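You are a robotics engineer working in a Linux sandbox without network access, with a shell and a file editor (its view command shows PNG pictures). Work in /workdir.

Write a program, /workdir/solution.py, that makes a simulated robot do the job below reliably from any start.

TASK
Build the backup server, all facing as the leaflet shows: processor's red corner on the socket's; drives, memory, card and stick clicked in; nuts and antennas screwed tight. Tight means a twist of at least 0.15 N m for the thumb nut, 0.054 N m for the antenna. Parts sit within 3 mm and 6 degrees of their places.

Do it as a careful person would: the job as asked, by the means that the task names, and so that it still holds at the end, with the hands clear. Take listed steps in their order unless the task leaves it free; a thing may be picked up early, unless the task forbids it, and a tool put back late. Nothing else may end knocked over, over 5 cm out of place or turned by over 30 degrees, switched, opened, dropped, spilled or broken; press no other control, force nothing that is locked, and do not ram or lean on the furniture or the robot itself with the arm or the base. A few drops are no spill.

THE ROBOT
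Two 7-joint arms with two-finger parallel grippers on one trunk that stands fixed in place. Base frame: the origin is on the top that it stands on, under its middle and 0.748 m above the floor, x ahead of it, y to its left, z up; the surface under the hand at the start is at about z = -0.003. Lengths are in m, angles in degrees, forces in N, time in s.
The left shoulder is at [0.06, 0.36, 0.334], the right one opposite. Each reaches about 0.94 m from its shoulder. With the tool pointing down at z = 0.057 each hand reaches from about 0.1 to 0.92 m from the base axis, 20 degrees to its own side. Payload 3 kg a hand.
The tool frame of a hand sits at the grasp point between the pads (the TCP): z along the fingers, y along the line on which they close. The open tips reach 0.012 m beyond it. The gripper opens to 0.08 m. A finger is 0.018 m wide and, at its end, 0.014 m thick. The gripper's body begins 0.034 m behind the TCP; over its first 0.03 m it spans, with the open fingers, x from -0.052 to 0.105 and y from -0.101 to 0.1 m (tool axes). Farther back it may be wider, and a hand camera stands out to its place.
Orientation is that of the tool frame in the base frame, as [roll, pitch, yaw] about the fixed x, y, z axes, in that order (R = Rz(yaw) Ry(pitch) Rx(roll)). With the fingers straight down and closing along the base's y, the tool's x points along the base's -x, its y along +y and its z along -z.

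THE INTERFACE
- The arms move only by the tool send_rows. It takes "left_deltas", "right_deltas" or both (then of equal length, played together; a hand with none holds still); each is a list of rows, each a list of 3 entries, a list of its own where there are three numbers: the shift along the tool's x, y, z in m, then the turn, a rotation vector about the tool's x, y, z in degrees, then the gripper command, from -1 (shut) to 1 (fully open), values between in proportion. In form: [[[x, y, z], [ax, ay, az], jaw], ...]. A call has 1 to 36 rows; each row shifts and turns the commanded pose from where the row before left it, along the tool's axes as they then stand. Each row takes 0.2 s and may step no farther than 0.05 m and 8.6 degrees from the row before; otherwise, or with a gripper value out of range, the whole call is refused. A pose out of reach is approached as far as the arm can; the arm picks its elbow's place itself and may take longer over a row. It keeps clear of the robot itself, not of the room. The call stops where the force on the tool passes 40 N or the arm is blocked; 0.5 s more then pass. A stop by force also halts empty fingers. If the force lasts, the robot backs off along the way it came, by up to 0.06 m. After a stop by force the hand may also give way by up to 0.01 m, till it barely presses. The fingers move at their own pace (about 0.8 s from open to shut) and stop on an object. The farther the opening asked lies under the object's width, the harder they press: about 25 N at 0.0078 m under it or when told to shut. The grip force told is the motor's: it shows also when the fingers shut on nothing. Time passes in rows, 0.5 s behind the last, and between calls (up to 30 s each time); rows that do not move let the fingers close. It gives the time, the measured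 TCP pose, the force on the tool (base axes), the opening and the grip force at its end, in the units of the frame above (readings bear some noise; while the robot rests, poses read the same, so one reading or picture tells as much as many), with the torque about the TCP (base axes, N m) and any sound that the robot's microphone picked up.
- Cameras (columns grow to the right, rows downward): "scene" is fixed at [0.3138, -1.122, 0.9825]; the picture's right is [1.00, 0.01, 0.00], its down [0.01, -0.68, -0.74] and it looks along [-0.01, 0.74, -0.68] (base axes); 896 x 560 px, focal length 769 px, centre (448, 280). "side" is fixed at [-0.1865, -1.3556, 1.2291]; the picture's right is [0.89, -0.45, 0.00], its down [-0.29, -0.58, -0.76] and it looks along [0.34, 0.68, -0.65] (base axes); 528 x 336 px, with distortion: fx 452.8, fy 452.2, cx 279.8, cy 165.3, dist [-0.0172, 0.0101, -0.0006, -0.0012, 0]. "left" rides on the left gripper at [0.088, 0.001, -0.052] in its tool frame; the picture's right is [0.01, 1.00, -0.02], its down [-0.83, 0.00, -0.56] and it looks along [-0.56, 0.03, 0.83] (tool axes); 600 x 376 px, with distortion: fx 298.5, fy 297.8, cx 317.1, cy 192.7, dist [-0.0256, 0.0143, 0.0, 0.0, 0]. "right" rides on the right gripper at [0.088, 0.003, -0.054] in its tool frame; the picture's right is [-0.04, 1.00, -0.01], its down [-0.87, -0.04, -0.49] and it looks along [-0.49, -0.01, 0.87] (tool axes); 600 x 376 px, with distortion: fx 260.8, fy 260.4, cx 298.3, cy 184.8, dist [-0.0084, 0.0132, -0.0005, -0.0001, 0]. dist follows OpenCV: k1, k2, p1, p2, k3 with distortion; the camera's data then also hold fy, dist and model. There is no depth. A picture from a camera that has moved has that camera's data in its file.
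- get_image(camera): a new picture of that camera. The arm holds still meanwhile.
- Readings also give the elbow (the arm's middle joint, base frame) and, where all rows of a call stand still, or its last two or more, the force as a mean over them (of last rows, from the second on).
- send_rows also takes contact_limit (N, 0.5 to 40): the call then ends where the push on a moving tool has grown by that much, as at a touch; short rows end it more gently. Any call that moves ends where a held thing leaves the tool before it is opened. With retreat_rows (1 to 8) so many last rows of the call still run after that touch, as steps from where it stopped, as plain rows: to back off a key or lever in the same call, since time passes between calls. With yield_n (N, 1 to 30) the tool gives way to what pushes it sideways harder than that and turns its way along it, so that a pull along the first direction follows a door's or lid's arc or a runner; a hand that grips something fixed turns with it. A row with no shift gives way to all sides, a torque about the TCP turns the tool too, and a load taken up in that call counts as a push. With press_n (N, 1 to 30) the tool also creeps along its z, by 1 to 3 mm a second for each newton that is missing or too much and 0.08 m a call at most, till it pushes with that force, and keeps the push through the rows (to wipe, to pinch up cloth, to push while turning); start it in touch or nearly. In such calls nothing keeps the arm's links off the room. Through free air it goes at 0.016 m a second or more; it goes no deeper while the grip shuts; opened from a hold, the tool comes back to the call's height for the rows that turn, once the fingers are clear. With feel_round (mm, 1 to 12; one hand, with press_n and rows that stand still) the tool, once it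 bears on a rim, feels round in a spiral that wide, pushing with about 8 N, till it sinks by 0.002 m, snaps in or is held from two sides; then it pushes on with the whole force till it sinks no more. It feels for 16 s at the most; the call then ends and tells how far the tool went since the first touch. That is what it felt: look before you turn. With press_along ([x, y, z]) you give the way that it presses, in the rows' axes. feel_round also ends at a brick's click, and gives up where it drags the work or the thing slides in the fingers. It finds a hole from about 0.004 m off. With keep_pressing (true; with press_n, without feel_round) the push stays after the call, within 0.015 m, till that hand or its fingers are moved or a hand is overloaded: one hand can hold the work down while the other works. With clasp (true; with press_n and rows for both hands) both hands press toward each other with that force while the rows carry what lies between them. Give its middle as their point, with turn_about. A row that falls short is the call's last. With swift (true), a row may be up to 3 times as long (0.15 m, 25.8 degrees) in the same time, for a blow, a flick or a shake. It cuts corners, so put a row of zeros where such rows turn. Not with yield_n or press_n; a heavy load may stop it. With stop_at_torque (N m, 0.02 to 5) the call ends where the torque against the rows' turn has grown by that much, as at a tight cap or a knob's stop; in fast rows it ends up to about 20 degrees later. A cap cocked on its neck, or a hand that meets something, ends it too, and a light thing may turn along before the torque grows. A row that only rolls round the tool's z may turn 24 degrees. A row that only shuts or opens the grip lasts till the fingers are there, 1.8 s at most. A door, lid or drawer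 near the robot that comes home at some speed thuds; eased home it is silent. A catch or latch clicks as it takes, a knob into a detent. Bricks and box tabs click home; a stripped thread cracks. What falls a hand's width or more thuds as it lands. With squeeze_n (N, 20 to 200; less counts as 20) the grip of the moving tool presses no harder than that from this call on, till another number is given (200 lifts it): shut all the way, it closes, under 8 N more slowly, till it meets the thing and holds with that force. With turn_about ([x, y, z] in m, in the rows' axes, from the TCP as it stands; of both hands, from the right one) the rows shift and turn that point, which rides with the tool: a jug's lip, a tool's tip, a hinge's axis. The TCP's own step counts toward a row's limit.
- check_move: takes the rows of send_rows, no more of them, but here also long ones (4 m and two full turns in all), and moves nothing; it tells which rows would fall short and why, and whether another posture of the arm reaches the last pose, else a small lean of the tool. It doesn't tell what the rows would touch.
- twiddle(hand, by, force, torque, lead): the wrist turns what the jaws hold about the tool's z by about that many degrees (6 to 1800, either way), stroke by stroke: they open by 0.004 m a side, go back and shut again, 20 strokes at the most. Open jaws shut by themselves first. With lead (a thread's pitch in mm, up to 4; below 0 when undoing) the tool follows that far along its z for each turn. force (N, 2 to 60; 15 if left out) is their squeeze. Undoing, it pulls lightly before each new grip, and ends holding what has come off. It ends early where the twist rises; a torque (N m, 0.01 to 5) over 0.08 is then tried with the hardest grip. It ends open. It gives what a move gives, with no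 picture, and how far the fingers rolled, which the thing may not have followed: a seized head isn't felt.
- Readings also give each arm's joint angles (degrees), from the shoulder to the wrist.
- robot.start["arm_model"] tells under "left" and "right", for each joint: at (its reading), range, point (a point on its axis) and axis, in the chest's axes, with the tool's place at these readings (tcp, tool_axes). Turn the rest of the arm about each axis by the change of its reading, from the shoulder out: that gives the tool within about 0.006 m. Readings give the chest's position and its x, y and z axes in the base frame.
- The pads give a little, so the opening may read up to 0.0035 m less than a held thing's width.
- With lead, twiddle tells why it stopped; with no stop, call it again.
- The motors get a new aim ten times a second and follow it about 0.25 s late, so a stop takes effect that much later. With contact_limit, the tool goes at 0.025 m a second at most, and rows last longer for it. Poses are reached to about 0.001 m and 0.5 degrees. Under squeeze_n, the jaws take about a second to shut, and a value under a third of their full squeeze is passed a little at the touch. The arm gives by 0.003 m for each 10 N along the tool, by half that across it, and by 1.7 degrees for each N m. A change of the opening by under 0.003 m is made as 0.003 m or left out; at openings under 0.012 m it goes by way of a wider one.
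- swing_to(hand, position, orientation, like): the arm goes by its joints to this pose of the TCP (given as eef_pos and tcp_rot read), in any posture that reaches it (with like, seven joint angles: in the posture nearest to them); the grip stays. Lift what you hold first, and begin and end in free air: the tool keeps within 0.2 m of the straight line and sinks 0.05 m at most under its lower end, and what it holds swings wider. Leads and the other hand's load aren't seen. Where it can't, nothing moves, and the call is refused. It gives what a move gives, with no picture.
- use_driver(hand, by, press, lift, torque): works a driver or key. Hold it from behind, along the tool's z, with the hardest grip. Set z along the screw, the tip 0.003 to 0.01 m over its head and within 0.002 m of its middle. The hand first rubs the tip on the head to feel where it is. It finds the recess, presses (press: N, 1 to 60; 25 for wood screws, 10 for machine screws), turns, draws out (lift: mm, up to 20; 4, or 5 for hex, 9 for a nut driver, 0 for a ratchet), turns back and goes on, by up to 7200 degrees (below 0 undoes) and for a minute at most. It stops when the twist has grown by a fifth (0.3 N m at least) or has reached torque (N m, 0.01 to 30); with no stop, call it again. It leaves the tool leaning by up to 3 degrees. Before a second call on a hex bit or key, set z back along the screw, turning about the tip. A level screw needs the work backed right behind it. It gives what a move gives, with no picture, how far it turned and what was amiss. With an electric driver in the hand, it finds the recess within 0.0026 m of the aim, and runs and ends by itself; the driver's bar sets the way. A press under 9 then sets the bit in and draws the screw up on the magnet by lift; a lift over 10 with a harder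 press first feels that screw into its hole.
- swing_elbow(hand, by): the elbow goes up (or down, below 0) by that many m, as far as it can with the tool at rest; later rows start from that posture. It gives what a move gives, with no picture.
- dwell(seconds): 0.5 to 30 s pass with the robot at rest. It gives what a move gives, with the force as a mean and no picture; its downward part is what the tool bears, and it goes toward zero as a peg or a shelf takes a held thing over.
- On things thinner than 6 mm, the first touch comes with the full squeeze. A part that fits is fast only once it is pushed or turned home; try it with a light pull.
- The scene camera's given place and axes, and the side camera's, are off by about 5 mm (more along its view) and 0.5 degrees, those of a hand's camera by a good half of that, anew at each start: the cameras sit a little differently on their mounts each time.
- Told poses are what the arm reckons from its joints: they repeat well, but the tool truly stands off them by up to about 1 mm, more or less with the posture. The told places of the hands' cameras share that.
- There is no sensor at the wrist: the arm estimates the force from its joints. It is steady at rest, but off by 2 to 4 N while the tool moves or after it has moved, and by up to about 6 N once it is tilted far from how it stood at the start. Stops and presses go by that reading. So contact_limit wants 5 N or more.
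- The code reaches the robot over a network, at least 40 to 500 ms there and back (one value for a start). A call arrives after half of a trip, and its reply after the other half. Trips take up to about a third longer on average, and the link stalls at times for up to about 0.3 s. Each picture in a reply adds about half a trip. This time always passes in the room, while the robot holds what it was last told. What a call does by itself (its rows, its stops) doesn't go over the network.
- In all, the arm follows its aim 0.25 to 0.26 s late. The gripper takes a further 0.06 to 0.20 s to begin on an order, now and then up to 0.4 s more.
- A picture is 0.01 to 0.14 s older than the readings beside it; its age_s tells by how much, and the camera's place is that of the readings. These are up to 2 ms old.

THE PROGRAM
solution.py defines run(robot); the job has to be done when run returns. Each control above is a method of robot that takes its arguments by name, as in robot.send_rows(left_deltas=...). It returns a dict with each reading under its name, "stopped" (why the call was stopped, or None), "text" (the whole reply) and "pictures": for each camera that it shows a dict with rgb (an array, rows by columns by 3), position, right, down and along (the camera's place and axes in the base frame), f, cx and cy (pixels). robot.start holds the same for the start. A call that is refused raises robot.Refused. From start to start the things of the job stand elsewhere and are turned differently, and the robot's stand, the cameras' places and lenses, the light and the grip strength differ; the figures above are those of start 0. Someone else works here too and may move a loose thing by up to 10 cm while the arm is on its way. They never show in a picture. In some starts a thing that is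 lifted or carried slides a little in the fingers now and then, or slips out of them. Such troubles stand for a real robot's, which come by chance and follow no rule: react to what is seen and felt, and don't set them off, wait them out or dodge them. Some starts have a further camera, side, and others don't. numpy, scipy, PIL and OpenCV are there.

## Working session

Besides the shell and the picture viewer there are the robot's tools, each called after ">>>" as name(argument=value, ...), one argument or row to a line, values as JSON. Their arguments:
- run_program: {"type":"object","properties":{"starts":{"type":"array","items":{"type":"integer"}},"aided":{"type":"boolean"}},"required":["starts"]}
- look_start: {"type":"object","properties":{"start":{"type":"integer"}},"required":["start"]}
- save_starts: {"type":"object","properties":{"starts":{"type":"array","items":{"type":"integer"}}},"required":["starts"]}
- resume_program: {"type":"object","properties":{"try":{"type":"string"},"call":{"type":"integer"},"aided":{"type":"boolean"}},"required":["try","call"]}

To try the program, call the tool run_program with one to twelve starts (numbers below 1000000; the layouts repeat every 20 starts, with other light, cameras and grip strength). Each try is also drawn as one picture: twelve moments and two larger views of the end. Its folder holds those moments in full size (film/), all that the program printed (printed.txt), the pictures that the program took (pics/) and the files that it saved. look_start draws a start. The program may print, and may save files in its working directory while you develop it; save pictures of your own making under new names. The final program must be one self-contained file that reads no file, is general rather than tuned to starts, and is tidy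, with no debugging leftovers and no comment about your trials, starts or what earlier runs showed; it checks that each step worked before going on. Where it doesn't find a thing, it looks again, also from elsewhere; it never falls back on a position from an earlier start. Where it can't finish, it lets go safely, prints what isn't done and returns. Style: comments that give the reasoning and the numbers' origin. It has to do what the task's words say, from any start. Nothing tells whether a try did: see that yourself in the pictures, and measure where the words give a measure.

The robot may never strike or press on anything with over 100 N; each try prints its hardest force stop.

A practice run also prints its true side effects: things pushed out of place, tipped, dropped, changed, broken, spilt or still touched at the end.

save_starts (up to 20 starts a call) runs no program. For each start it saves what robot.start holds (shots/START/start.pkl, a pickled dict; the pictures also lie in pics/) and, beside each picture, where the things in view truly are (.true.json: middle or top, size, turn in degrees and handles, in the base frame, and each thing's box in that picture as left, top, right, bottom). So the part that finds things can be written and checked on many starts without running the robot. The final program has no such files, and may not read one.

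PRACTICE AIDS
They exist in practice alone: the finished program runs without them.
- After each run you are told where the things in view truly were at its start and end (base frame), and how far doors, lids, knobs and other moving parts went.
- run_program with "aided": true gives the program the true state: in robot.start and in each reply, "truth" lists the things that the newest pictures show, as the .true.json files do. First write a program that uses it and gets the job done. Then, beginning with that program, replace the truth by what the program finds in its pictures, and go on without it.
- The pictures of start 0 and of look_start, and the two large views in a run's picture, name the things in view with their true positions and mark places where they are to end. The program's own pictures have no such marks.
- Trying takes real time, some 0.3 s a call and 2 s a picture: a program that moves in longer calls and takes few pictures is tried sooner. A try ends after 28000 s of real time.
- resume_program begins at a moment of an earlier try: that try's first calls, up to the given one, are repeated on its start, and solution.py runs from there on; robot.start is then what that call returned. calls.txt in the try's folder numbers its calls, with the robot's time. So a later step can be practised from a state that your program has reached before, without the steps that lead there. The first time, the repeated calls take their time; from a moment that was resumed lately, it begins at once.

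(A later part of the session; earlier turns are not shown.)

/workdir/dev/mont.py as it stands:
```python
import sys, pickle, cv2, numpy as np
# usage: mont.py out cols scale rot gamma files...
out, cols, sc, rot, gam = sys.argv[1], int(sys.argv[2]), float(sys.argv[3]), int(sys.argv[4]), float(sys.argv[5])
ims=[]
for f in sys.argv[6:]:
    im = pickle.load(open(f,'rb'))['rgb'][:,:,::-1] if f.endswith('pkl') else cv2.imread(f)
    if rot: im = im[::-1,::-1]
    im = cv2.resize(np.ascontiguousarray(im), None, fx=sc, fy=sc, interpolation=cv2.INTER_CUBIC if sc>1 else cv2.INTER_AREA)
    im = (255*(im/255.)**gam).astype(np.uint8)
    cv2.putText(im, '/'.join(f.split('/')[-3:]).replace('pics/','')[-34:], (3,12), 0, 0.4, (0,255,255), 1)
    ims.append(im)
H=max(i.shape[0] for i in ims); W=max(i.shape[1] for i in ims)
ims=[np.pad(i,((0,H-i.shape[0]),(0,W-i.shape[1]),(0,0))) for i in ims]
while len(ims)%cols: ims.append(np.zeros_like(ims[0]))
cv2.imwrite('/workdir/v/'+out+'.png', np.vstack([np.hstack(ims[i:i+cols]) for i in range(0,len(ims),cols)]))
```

>>> run_program(
  starts=[19,13],
  aided=true,
)

```text
start 19: the program ran to its end; ended at 118 s after 90 calls; force stops 0; side effects: none; picture: runs/004_start19/film.png
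truly, at the start (base frame, m): backup server middle [0.312, -0.113, 0.035], turned -68.0 degrees; coin cell middle [0.243, 0.174, 0.013], turned -10.0 degrees; processor middle [0.324, 0.142, 0.015], turned 5.0 degrees; heat sink middle [0.386, 0.275, 0.017], turned -88.0 degrees; cooling fan middle [0.474, 0.279, 0.009], turned -88.0 degrees; hard drive middle [0.265, -0.356, 0.052], turned -5.0 degrees; hard drive middle [0.333, -0.347, 0.052], turned 2.0 degrees; hard drive middle [0.382, -0.345, 0.052], turned 2.0 degrees; hard drive middle [0.431, -0.343, 0.052], turned 2.0 degrees; memory module middle [0.246, 0.267, 0.019], turned 99.0 degrees; memory module middle [0.292, 0.26, 0.019], turned 93.0 degrees; network card middle [0.292, -0.471, 0.027], turned -178.0 degrees; boot stick middle [0.363, -0.45, 0.029], turned -97.0 degrees; thumb nut middle [0.544, 0.149, 0.005], turned -96.0 degrees; antenna middle [0.519, -0.329, 0.052], turned -63.0 degrees; thumb nut middle [0.498, 0.118, 0.011], turned 179.0 degrees
truly, at the end (base frame, m): backup server middle [0.312, -0.113, 0.035], turned -68.0 degrees; coin cell middle [0.243, 0.174, 0.013], turned -10.0 degrees; processor middle [0.324, 0.142, 0.015], turned 5.0 degrees; heat sink middle [0.386, 0.275, 0.017], turned -88.0 degrees; cooling fan middle [0.474, 0.279, 0.009], turned -88.0 degrees; hard drive middle [0.265, -0.356, 0.052], turned -5.0 degrees; hard drive middle [0.333, -0.347, 0.052], turned 2.0 degrees; hard drive middle [0.382, -0.345, 0.052], turned 2.0 degrees; hard drive middle [0.431, -0.343, 0.052], turned 2.0 degrees; memory module middle [0.246, 0.267, 0.019], turned 99.0 degrees; memory module middle [0.292, 0.26, 0.019], turned 93.0 degrees; network card middle [0.292, -0.471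, 0.027], turned -178.0 degrees; boot stick middle [0.363, -0.45, 0.029], turned -97.0 degrees; thumb nut middle [0.544, 0.149, 0.005], turned -96.0 degrees; antenna middle [0.519, -0.329, 0.052], turned -63.0 degrees; thumb nut middle [0.498, 0.118, 0.011], turned 179.0 degrees
4, 26.7, 75.6]
right go [ 0.329 -0.164  0.135] -40 -8 err [-0.   0.3  0.4] [ 0.1  0.1 -0.2] t 70.9 q [14.8, -11.8, 22.5, 165.7, 25.4, 29.7, 53.9]
right go [ 0.27  -0.052  0.135] 30 -8 err [ 0.4  0.6 -0.2] [ 0.2  0.1 -0. ] t 73.4 q [26.0, -3.9, 29.7, 156.0, 9.2, 35.2, 17.6]
right go [ 0.322 -0.182  0.135] 30 -8 err [-0.3 -0.3 -0.4] [-0.3 -0.   0.1] t 75.1 q [17.8, -12.5, 18.0, 165.8, 8.7, 34.4, -2.2]
right go [ 0.284 -0.065  0.135] 100 -8 err [-0.2  0.4 -0.7] [-0.1  0.4 -0.1] t 77.5 q [29.3, -4.7, 25.5, 157.6, -7.2, 32.8, -39.2]
right go [ 0.336 -0.194  0.135] 100 -8 err [-0.2 -0.8 -0.1] [ 0.1 -0.4  0. ] t 79.0 q [20.7, -13.3, 12.8, 168.3, -8.9, 27.8, -58.9]
right go [ 0.301 -0.056  0.135] 170 -8 err [ 0.3  0.9 -0.7] [-0.4  0.2  0.1] t 81.5 q [34.8, -4.1, 17.3, 160.0, -17.3, 21.3, -101.8]
right go [ 0.353 -0.185  0.135] 170 -8 err [ 0.3 -0.8 -1. ] [ 0.5 -0.3  0.1] t 82.9 q [27.3, -11.4, 2.3, 170.3, -15.6, 15.3, -125.6]
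right go [ 0.3   -0.039  0.135] 230 -8 err [-0.4  0.3 -0.3] [-0.5  0.  -0.2] t 85.4 q [51.1, -2.9, 2.0, 161.2, -3.3, 13.8, -174.0]
right go [ 0.352 -0.169  0.135] 230 -8 err [-0.1 -0.  -1. ] [ 0.3  0.1 -0. ] t 86.9 q [45.5, -10.6, -13.8, 170.2, 1.4, 12.5, -199.6]
right go [ 0.38 -0.3   0.25] 0 0 err [-0.6  0.9  0.4] [ 0.  -0.1  0.3] t 93.9 q [-13.2, -37.4, 26.1, 163.7, 19.7, 52.4, -3.9]
right go [ 0.385 -0.336  0.135] -80 0 err [ 0.2 -1.   0.8] [ 0.4 -0.2  0. ] t 96.9 q [-36.0, -18.0, 48.2, 168.1, 29.4, 27.6, 64.2]
right go [ 0.363 -0.424  0.135] -80 0 err [ 0.  -0.  -0.1] [-0.2  0.1 -0.2] t 98.1 q [-41.4, -18.6, 37.2, 171.4, 26.6, 25.9, 49.9]
right go [ 0.373 -0.341  0.135] 0 0 err [0.2 0.2 0.1] [ 0.1 -0.1  0. ] t 101.3 q [-20.5, -17.0, 30.2, 171.1, 20.1, 24.9, -9.8]
right go [ 0.338 -0.445  0.135] 0 0 err [-0.4 -0.2 -0.9] [-0.1 -0.2 -0. ] t 102.7 q [-51.3, -24.4, 46.2, 173.8, 38.4, 28.9, -42.5]
right go [ 0.378 -0.354  0.135] 90 0 err [ 1.1 -0.1  0. ] [-0.3  0.4 -0.1] t 105.7 q [-30.2, -17.2, 38.4, 169.8, 23.7, 26.2, -104.8]
right go [ 0.358 -0.475  0.135] 90 0 err [-1.4 -0.2 -0.2] [ 0.3 -0.4 -0.1] t 107.0 q [-42.3, -15.6, 25.7, 170.4, 17.4, 24.6, -123.4]
right go [ 0.391 -0.349  0.135] 180 0 err [ 1.7  0.2 -0.3] [ 0.1 -0.3  0.2] t 110.2 q [-16.5, -12.7, 21.4, 168.0, 11.3, 24.6, -185.7]
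right go [ 0.388 -0.455  0.135] 180 0 err [-1.2 -0.4 -0.3] [-0.1 -0.1  0.2] t 111.5 q [-28.1, -11.0, 13.5, 166.8, 5.9, 24.1, -200.0]
right go [ 0.38 -0.45  0.3 ] 0 0 err [0.2 0.9 1.1] [ 0.3 -0.3 -0.1] t 117.7 q [-56.3, -47.7, 38.8, 157.1, 30.3, 66.3, -41.0]

start 13: the program ran to its end; ended at 116 s after 90 calls; force stops 0; side effects: none; picture: runs/004_start13/film.png
truly, at the start (base frame, m): backup server middle [0.317, -0.136, 0.04], turned -148.0 degrees; coin cell middle [0.207, 0.142, 0.017], turned -2.0 degrees; processor middle [0.295, 0.099, 0.019], turned -168.0 degrees; heat sink middle [0.332, 0.247, 0.021], turned -80.0 degrees; cooling fan middle [0.422, 0.264, 0.013], turned -80.0 degrees; hard drive middle [0.288, -0.38, 0.058], turned 7.0 degrees; hard drive middle [0.339, -0.374, 0.058], turned 7.0 degrees; hard drive middle [0.389, -0.368, 0.058], turned 7.0 degrees; hard drive middle [0.457, -0.358, 0.058], turned 7.0 degrees; memory module middle [0.208, 0.231, 0.023], turned 100.0 degrees; memory module middle [0.232, 0.239, 0.023], turned 90.0 degrees; network card middle [0.305, -0.506, 0.031], turned -173.0 degrees; boot stick middle [0.364, -0.519, 0.033], turned -70.0 degrees; thumb nut middle [0.422, 0.093, 0.015], turned 9.0 degrees; antenna middle [0.518, -0.364, 0.058], turned -173.0 degrees; thumb nut middle [0.463, 0.15, 0.015], turned -8.0 degrees
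truly, at the end (base frame, m): backup server middle [0.317, -0.136, 0.04], turned -148.0 degrees; coin cell middle [0.207, 0.142, 0.017], turned -2.0 degrees; processor middle [0.295, 0.099, 0.019], turned -168.0 degrees; heat sink middle [0.332, 0.247, 0.021], turned -80.0 degrees; cooling fan middle [0.422, 0.264, 0.013], turned -80.0 degrees; hard drive middle [0.288, -0.38, 0.058], turned 7.0 degrees; hard drive middle [0.339, -0.374, 0.058], turned 7.0 degrees; hard drive middle [0.389, -0.368, 0.058], turned 7.0 degrees; hard drive middle [0.457, -0.358, 0.058], turned 7.0 degrees; memory module middle [0.208, 0.231, 0.023], turned 100.0 degrees; memory module middle [0.232, 0.239, 0.023], turned 90.0 degrees; network card middle [0.305, -0.506, 0.031], turned -173.0 degrees; boot stick middle [0.364, -0.519, 0.033], turned -70.0 degrees; thumb nut middle [0.422, 0.093, 0.015], turned 9.0 degrees; antenna middle [0.518, -0.364, 0.058], turned -173.0 degrees; thumb nut middle [0.463, 0.15, 0.015], turned -8.0 degrees
29.5, 66.2]
right go [ 0.247 -0.162  0.137] -40 -8 err [ 0.6 -1.3 -0.6] [-0.3 -0.   0. ] t 66.9 q [-0.5, -35.8, 58.8, 173.8, 60.8, 44.8, 41.4]
right go [ 0.362 -0.105  0.137] 30 -8 err [-0.4  0.7 -0.2] [-0.1  0.4 -0.2] t 69.4 q [-28.5, -1.1, 68.6, 151.5, 4.2, 37.3, 6.3]
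right go [ 0.243 -0.179  0.137] 30 -8 err [ 1.  -0.2 -0.5] [-0.1 -0.4 -0. ] t 70.9 q [3.2, -33.1, 53.8, 173.9, 43.8, 44.3, -16.1]
right go [ 0.377 -0.114  0.137] 100 -8 err [ 0.6  0.4 -0.3] [ 0.2  0.2 -0. ] t 73.6 q [-22.3, -1.7, 61.7, 153.2, -10.9, 32.0, -51.2]
right go [ 0.259 -0.189  0.137] 100 -8 err [-1.5  0.2  0.1] [-0.1 -0.2  0.1] t 75.3 q [-5.5, -45.7, 71.0, 173.8, 55.0, 47.6, -90.4]
right go [ 0.391 -0.103  0.137] 170 -8 err [ 0.7  0.1 -0.1] [-0.1 -0.3 -0.3] t 77.8 q [-47.7, -15.0, 92.8, 155.1, 23.8, 21.5, -146.5]
right go [ 0.273 -0.177  0.137] 170 -8 err [-1.   0.5 -0.5] [-0.1  0.3  0.1] t 79.8 q [-9.3, -59.0, 82.2, 173.8, 77.0, 51.9, -171.3]
right go [ 0.387 -0.088  0.137] 230 -8 err [ 1.   0.1 -0.1] [-0.1 -0.2  0.2] t 82.4 q [-51.6, -5.3, 94.8, 155.8, 20.8, 17.0, -205.8]
right go [ 0.269 -0.162  0.137] 230 -8 err [29.1 18.6  0.3] [ 0.2 -0.2  0.1] t 84.3 q [23.8, -16.5, 26.8, 173.7, 30.1, 15.2, -208.4]
right go [ 0.38 -0.3   0.25] 0 0 err [-0.1 -0.5 -0.2] [-0.   0.1 -0. ] t 91.3 q [-42.8, -54.8, 55.2, 160.8, 46.7, 67.1, -25.7]
right go [ 0.39  -0.363  0.137] -80 0 err [ 0.7  0.3 -0.3] [ 0.  -0.1  0.1] t 94.4 q [-68.7, -50.6, 83.2, 162.4, 69.9, 54.7, 33.0]
right go [ 0.362 -0.496  0.137] -80 0 err [-0.3 -0.8 -0.5] [0.  0.1 0. ] t 95.9 q [-91.5, -45.0, 81.6, 162.9, 66.3, 49.9, 10.8]
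right go [ 0.384 -0.366  0.137] 0 0 err [ 0.6  0.6 -0.5] [-0.  -0.2 -0.2] t 99.1 q [-64.4, -39.3, 78.1, 164.7, 62.2, 44.5, -43.2]
right go [ 0.341 -0.517  0.137] 0 0 err [-0.4 -0.5  0.4] [-0.  -0.1  0. ] t 100.6 q [-87.0, -31.2, 71.0, 166.3, 53.3, 37.6, -65.6]
right go [ 0.387 -0.373  0.137] 90 0 err [0.5 0.5 0.5] [-0.3  0.3 -0.2] t 103.7 q [-56.6, -25.1, 65.8, 166.2, 44.4, 33.3, -122.6]
right go [ 0.362 -0.542  0.137] 90 0 err [-1.4 -0.2 -1.4] [-0.1 -0.4  0.3] t 105.2 q [-81.8, -14.8, 57.1, 163.6, 28.2, 27.6, -140.8]
right go [ 0.394 -0.37   0.137] 180 0 err [ 0.1 -0.4 -0.2] [-0.1  0.  -0.3] t 108.2 q [-45.5, -17.5, 51.6, 166.7, 30.2, 27.6, -202.8]
right go [ 0.387 -0.521  0.137] 180 0 err [-0.8  0.6  0.4] [0.  0.  0.1] t 109.7 q [-37.9, -7.8, 12.8, 162.8, 4.2, 24.9, -209.0]
right go [ 0.38 -0.45  0.3 ] 0 0 err [-0.1  0.7 -0.6] [ 0.3 -0.3  0.1] t 116.0 q [-57.8, -48.5, 40.2, 157.2, 31.7, 66.7, -41.9]
```

```bash
cd /workdir/dev && R=../runs/004_start19; ls $R | head -50 | tr '\n' ' '; python3 mont.py a 2 1.6 1 0.6 $R/p0[1-6]*.pkl; python3 mont.py b 2 1.6 1 0.6 $R/p1[1-6]*.pkl
```

```text
calls.txt film film.png p00_left_b.pkl p01_left_b.pkl p02_left_b.pkl p03_left_b.pkl p04_left_b.pkl p05_left_b.pkl p06_left_b.pkl p07_left_b.pkl p08_left_b.pkl p09_left_b.pkl p10_left_b.pkl p11_left_m.pkl p12_left_m.pkl p13_left_m.pkl p14_left_m.pkl p15_left_m.pkl p16_left_m.pkl p17_left_m.pkl p18_left_m.pkl p19_left_m.pkl p20_left_m.pkl p21_left_m.pkl p22_left_m.pkl p23_right_b.pkl p24_right_b.pkl p25_right_b.pkl p26_right_b.pkl p27_right_b.pkl p28_right_b.pkl p29_right_b.pkl p30_right_b.pkl p31_right_b.pkl p32_right_b.pkl p33_right_b.pkl p34_right_m.pkl p35_right_m.pkl p36_right_m.pkl p37_right_m.pkl p38_right_m.pkl p39_right_m.pkl p40_right_m.pkl p41_right_m.pkl pics printed.txt solution.py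 
```

View /workdir/v/a.png

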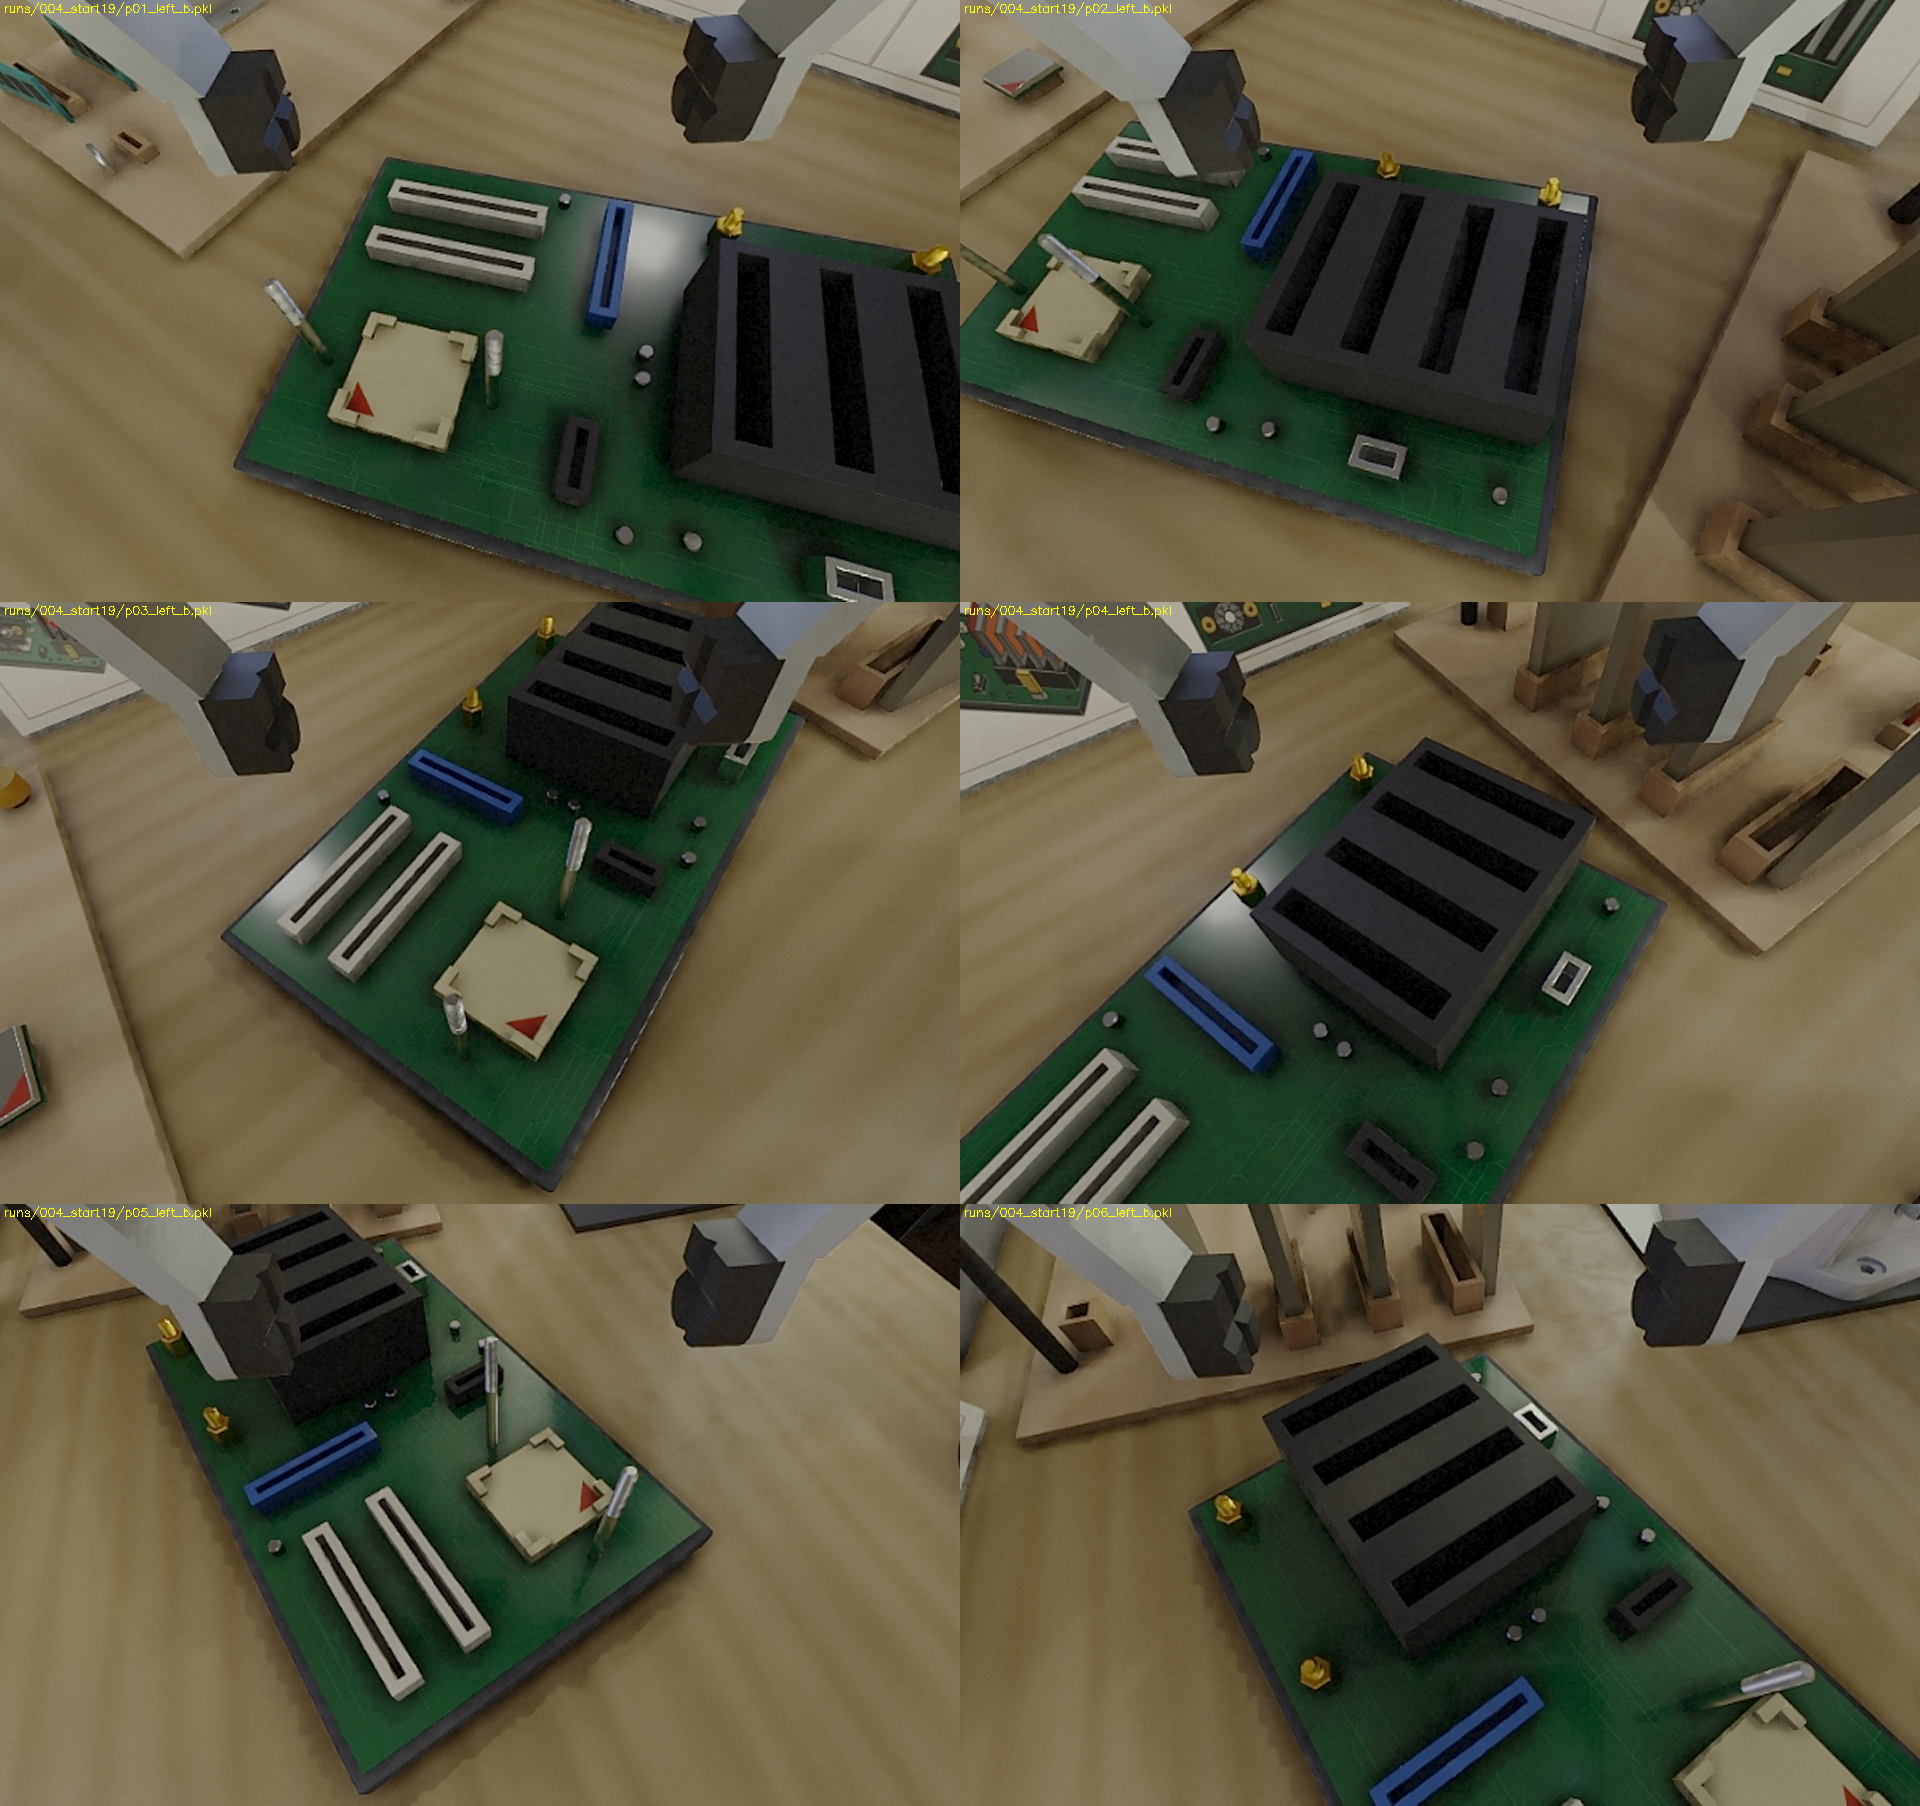

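View /workdir/v/b.png

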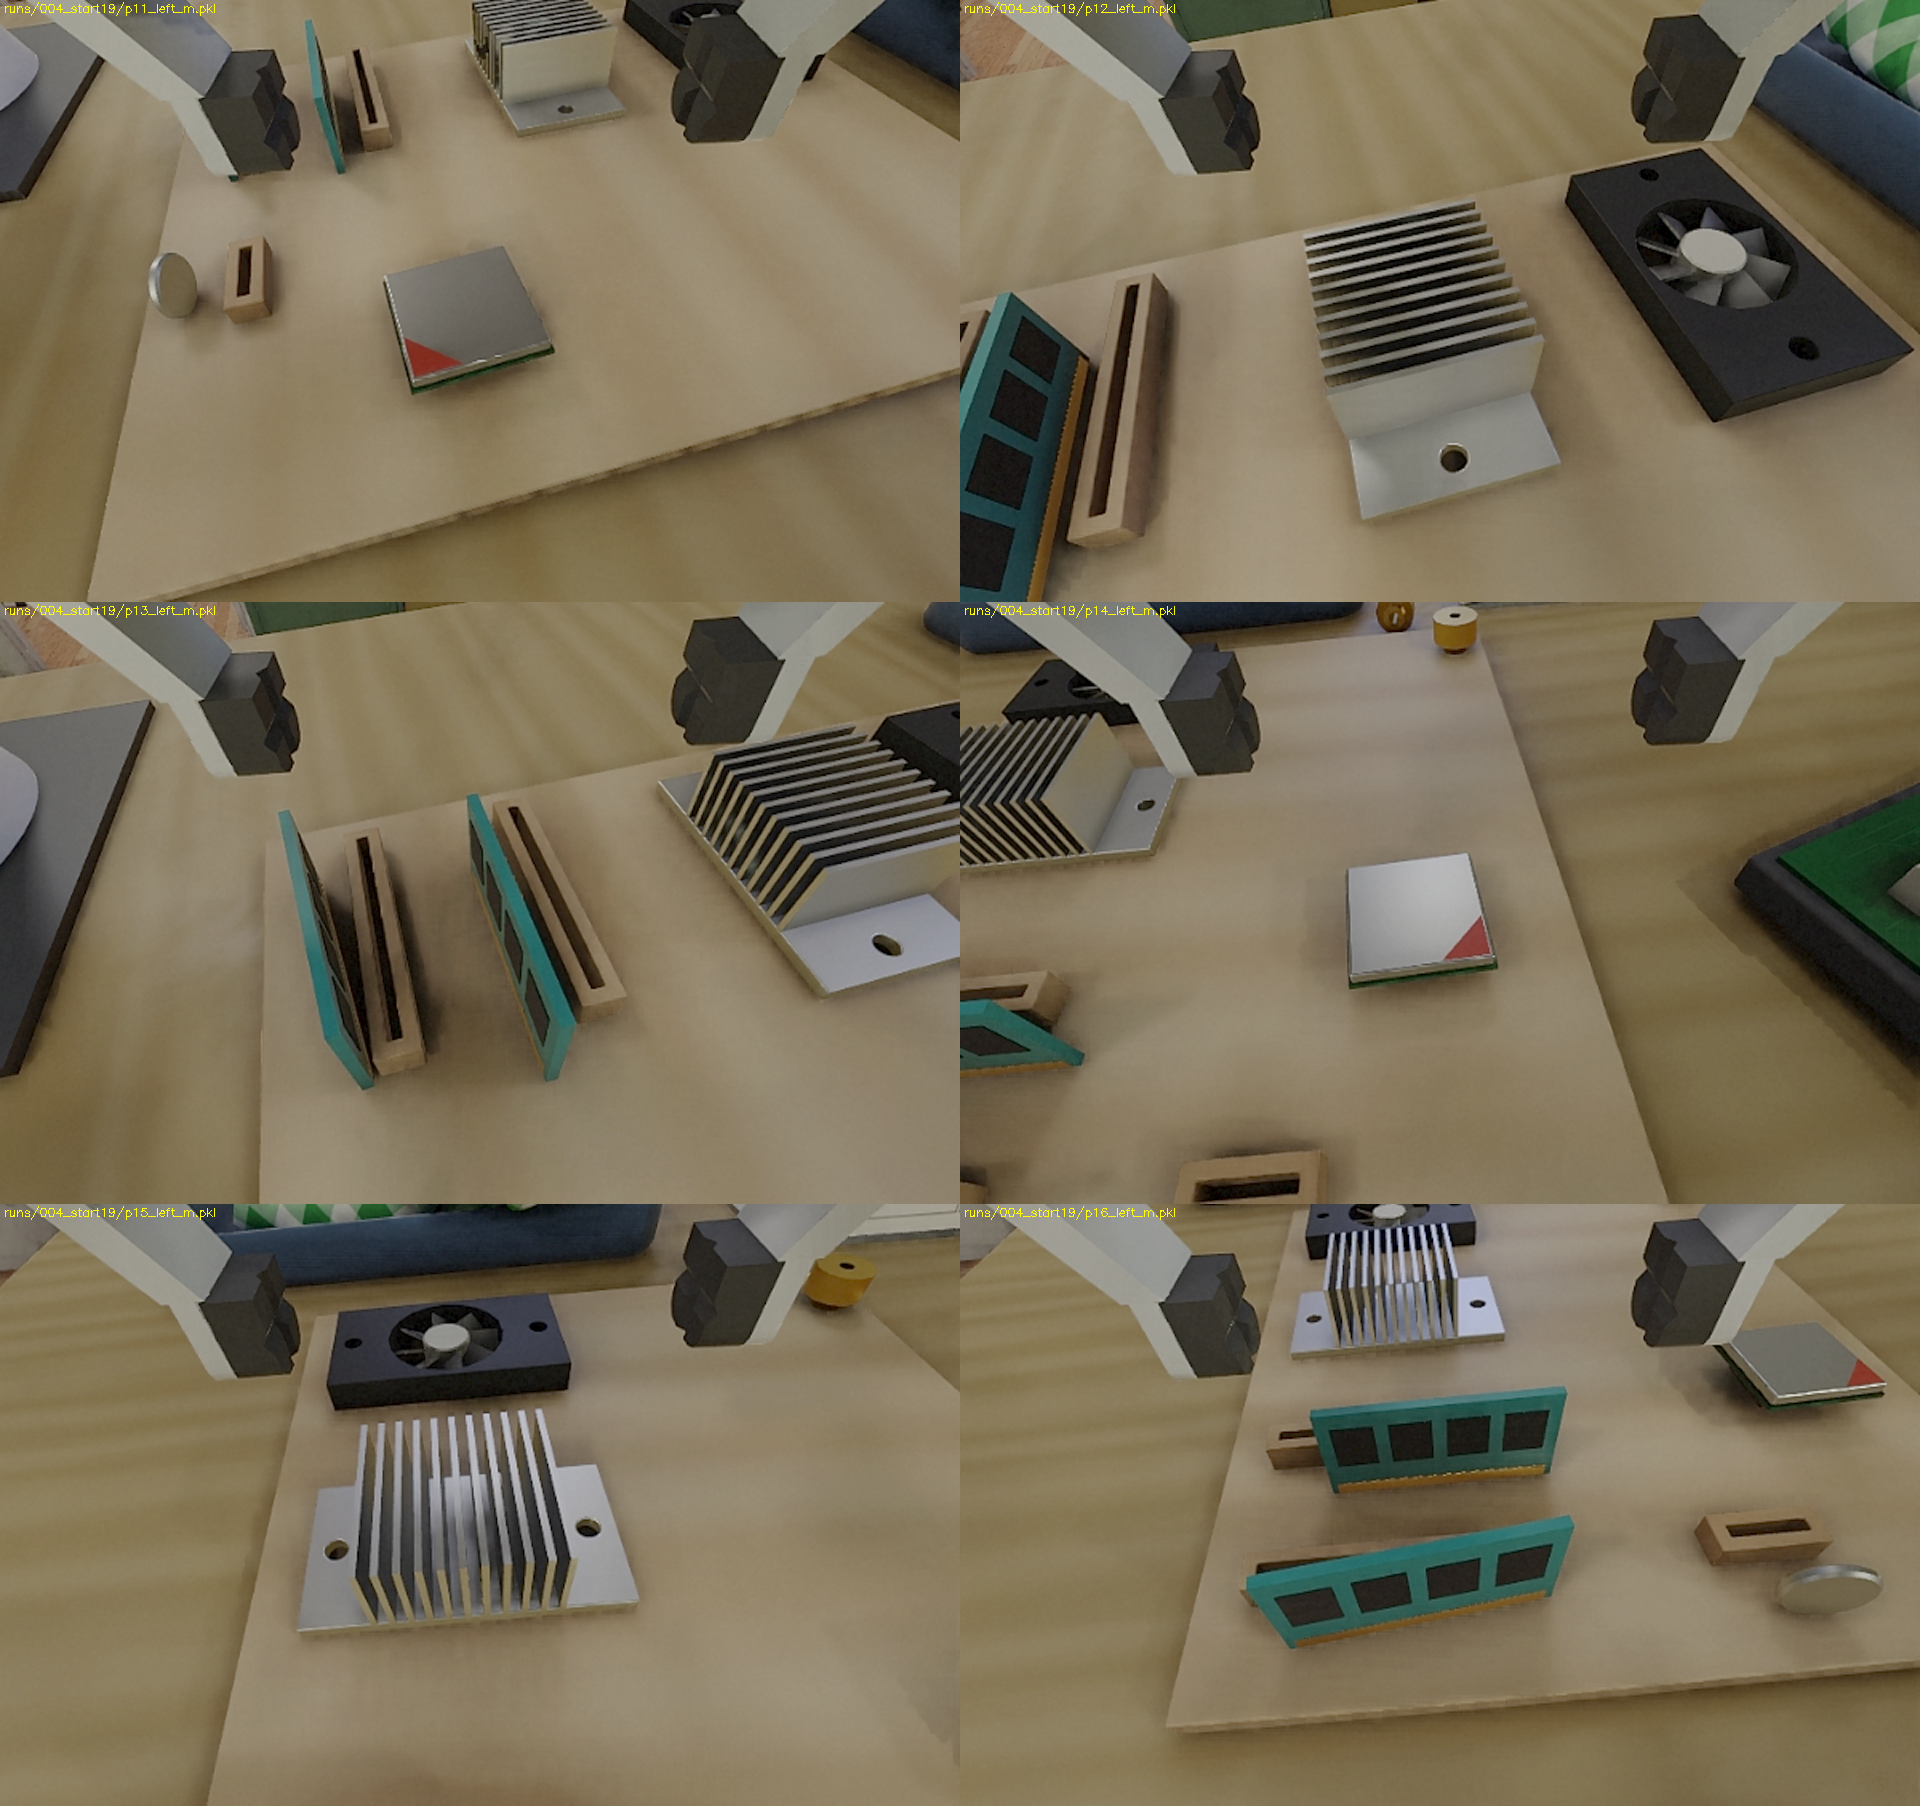

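```bash
cd /workdir/dev && R=../runs/004_start13; python3 mont.py a 2 1.5 1 0.6 $R/p3[4-7]*.pkl $R/p4*.pkl
```

```text
(no output)
```

View /workdir/v/a.png

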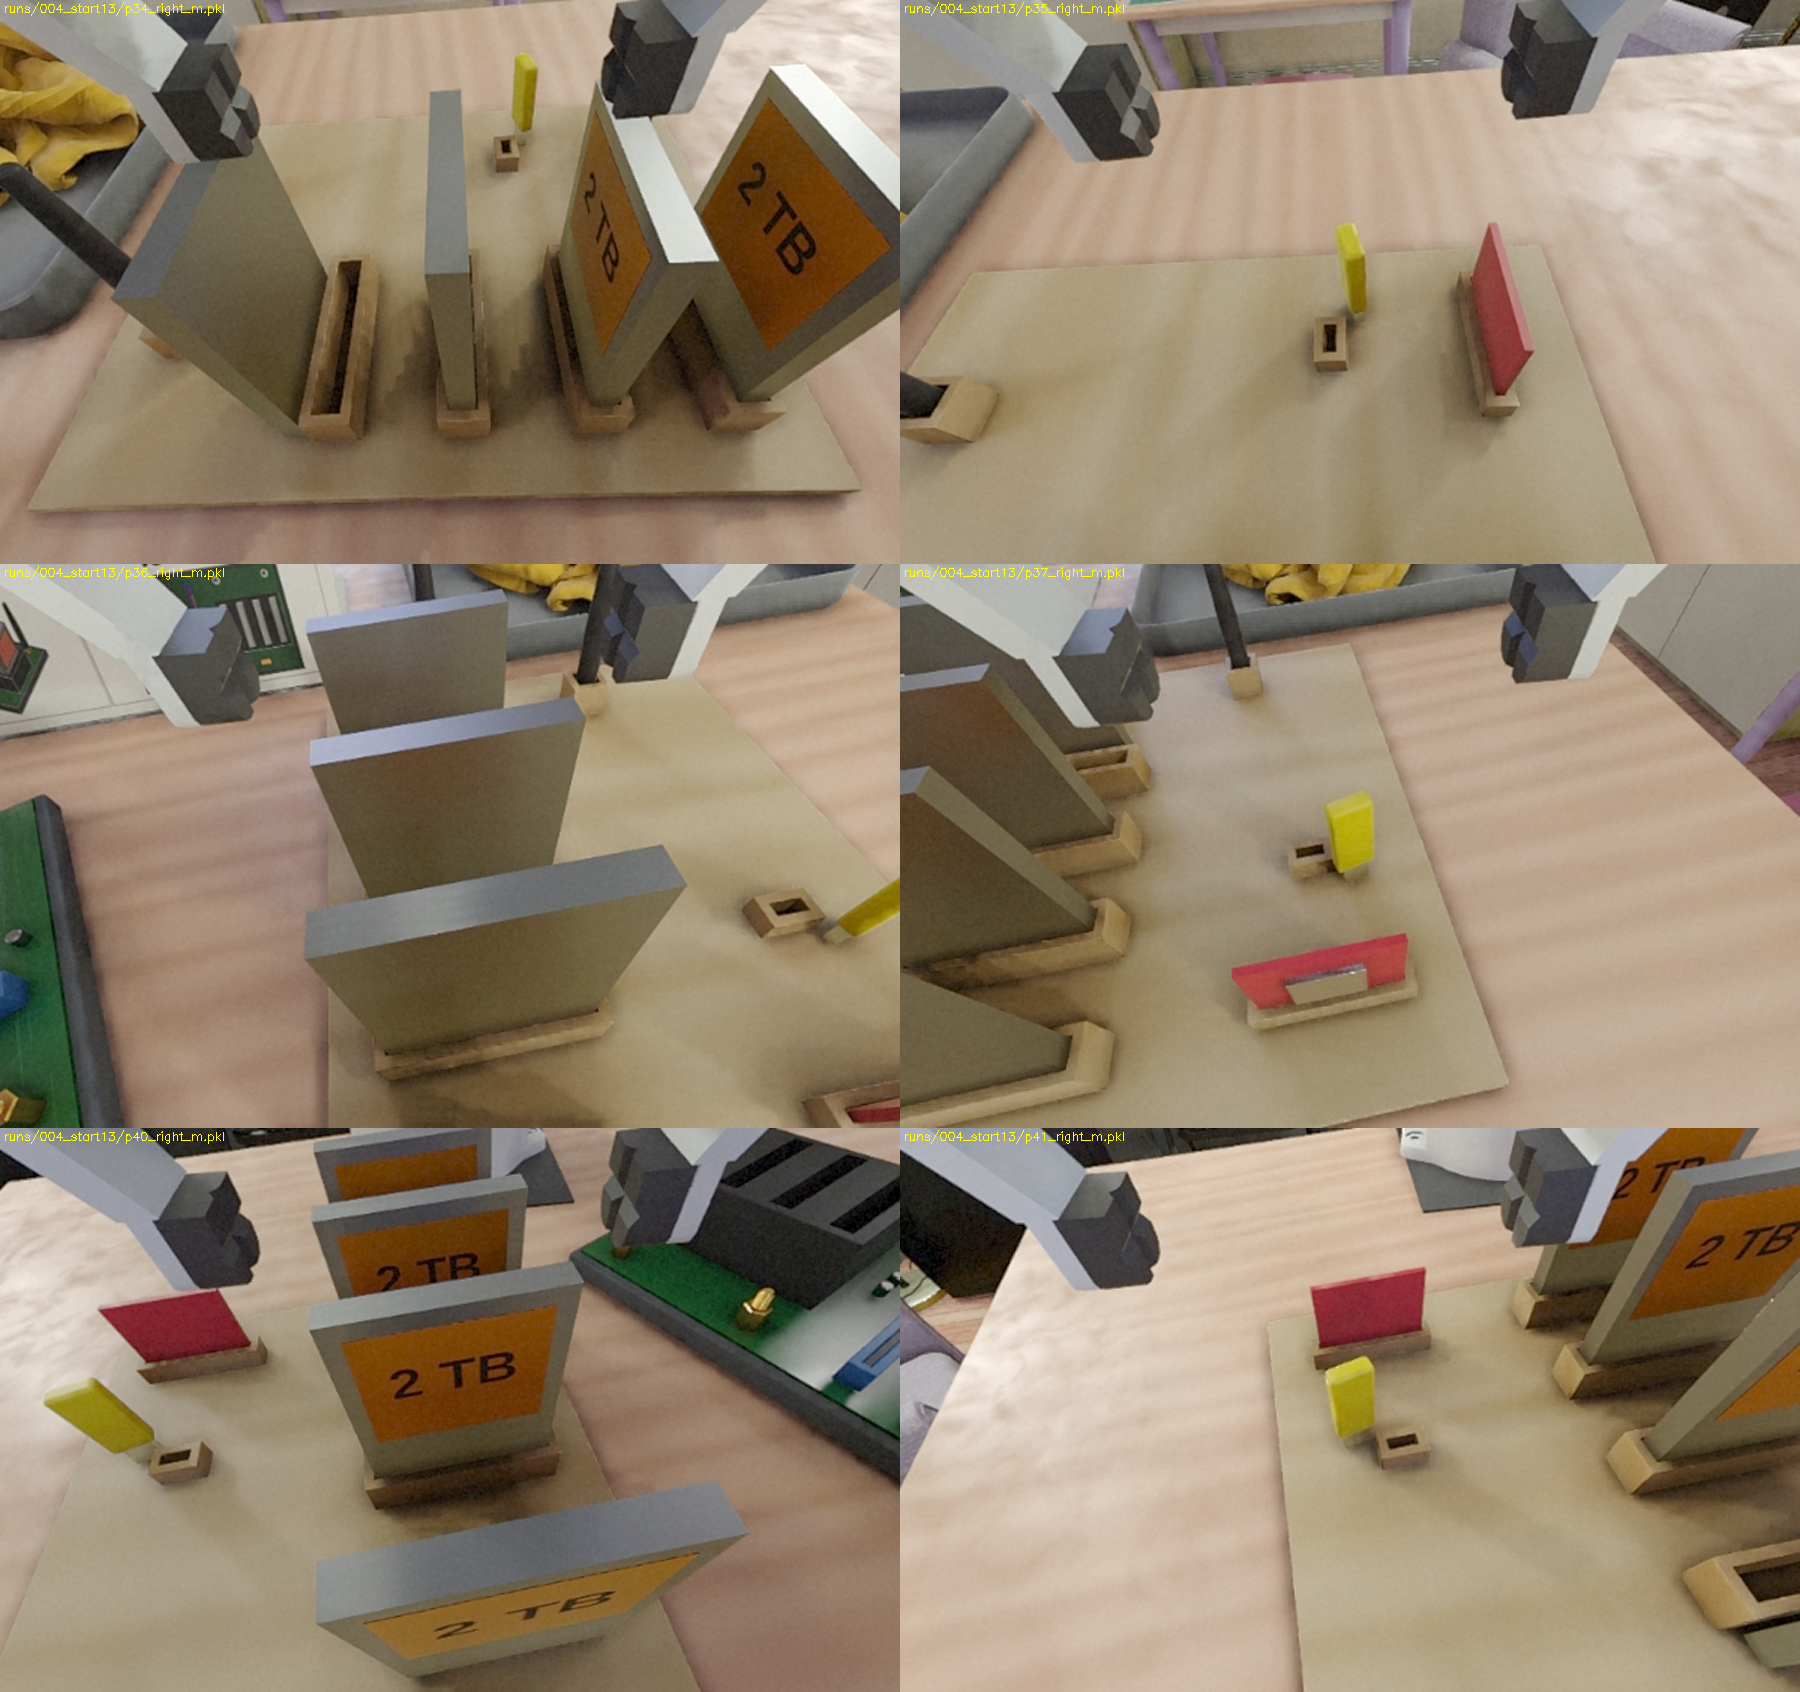

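```bash
cd /workdir/dev && cat > rect.py <<'EOF'
import pickle, numpy as np, cv2, sys, glob
def proj(p, P):
    R=np.array([p['right'],p['down'],p['along']]); q=(P-p['position'])@R.T
    x=q[...,0]/q[...,2]; y=q[...,1]/q[...,2]; r=x*x+y*y; k=p['dist']
    d=1+k[0]*r+k[1]*r*r
    return np.stack([p['f']*(x*d+2*k[2]*x*y+k[3]*(r+2*x*x))+p['cx'], p['fy']*(y*d+k[2]*(r+2*y*y)+2*k[3]*x*y)+p['cy']],-1)
p=pickle.load(open('../runs/004_start19/p00_left_b.pkl','rb'))
t=[t for t in p['truth'] if t['name']=='backup server'][0]; s=t['size'][0]/0.28; a=np.radians(t['yaw'])
out=[]
for h in (0.022,0.056):
    X,Y=np.meshgrid(np.arange(-150,150,0.2),np.arange(95,-95,-0.2))
    P=np.stack([t['centre'][0]+s*1e-3*(X*np.cos(a)-Y*np.sin(a)),t['centre'][1]+s*1e-3*(X*np.sin(a)+Y*np.cos(a)),X*0+t['foot_top_z'][0]+h*s],-1)
    uv=proj(p,P).astype(np.float32)
    im=cv2.remap(p['rgb'][:,:,::-1].copy(),uv[...,0],uv[...,1],cv2.INTER_CUBIC); im=(255*(im/255.)**0.5).astype(np.uint8)
    for x in range(-140,150,20):
        for y in range(-80,90,20): cv2.drawMarker(im,((x+150)*5,(95-y)*5),(0,0,255),0,6)
        cv2.putText(im,str(x),((x+150)*5-10,15),0,0.5,(255,255,255))
    for y in range(-80,90,20): cv2.putText(im,str(y),(2,(95-y)*5+4),0,0.5,(255,255,255))
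    out.append(im)
cv2.imwrite('../v/a.png',out[0]); cv2.imwrite('../v/b.png',out[1][:,700:])
EOF
python3 rect.py
```

```text
(no output)
```

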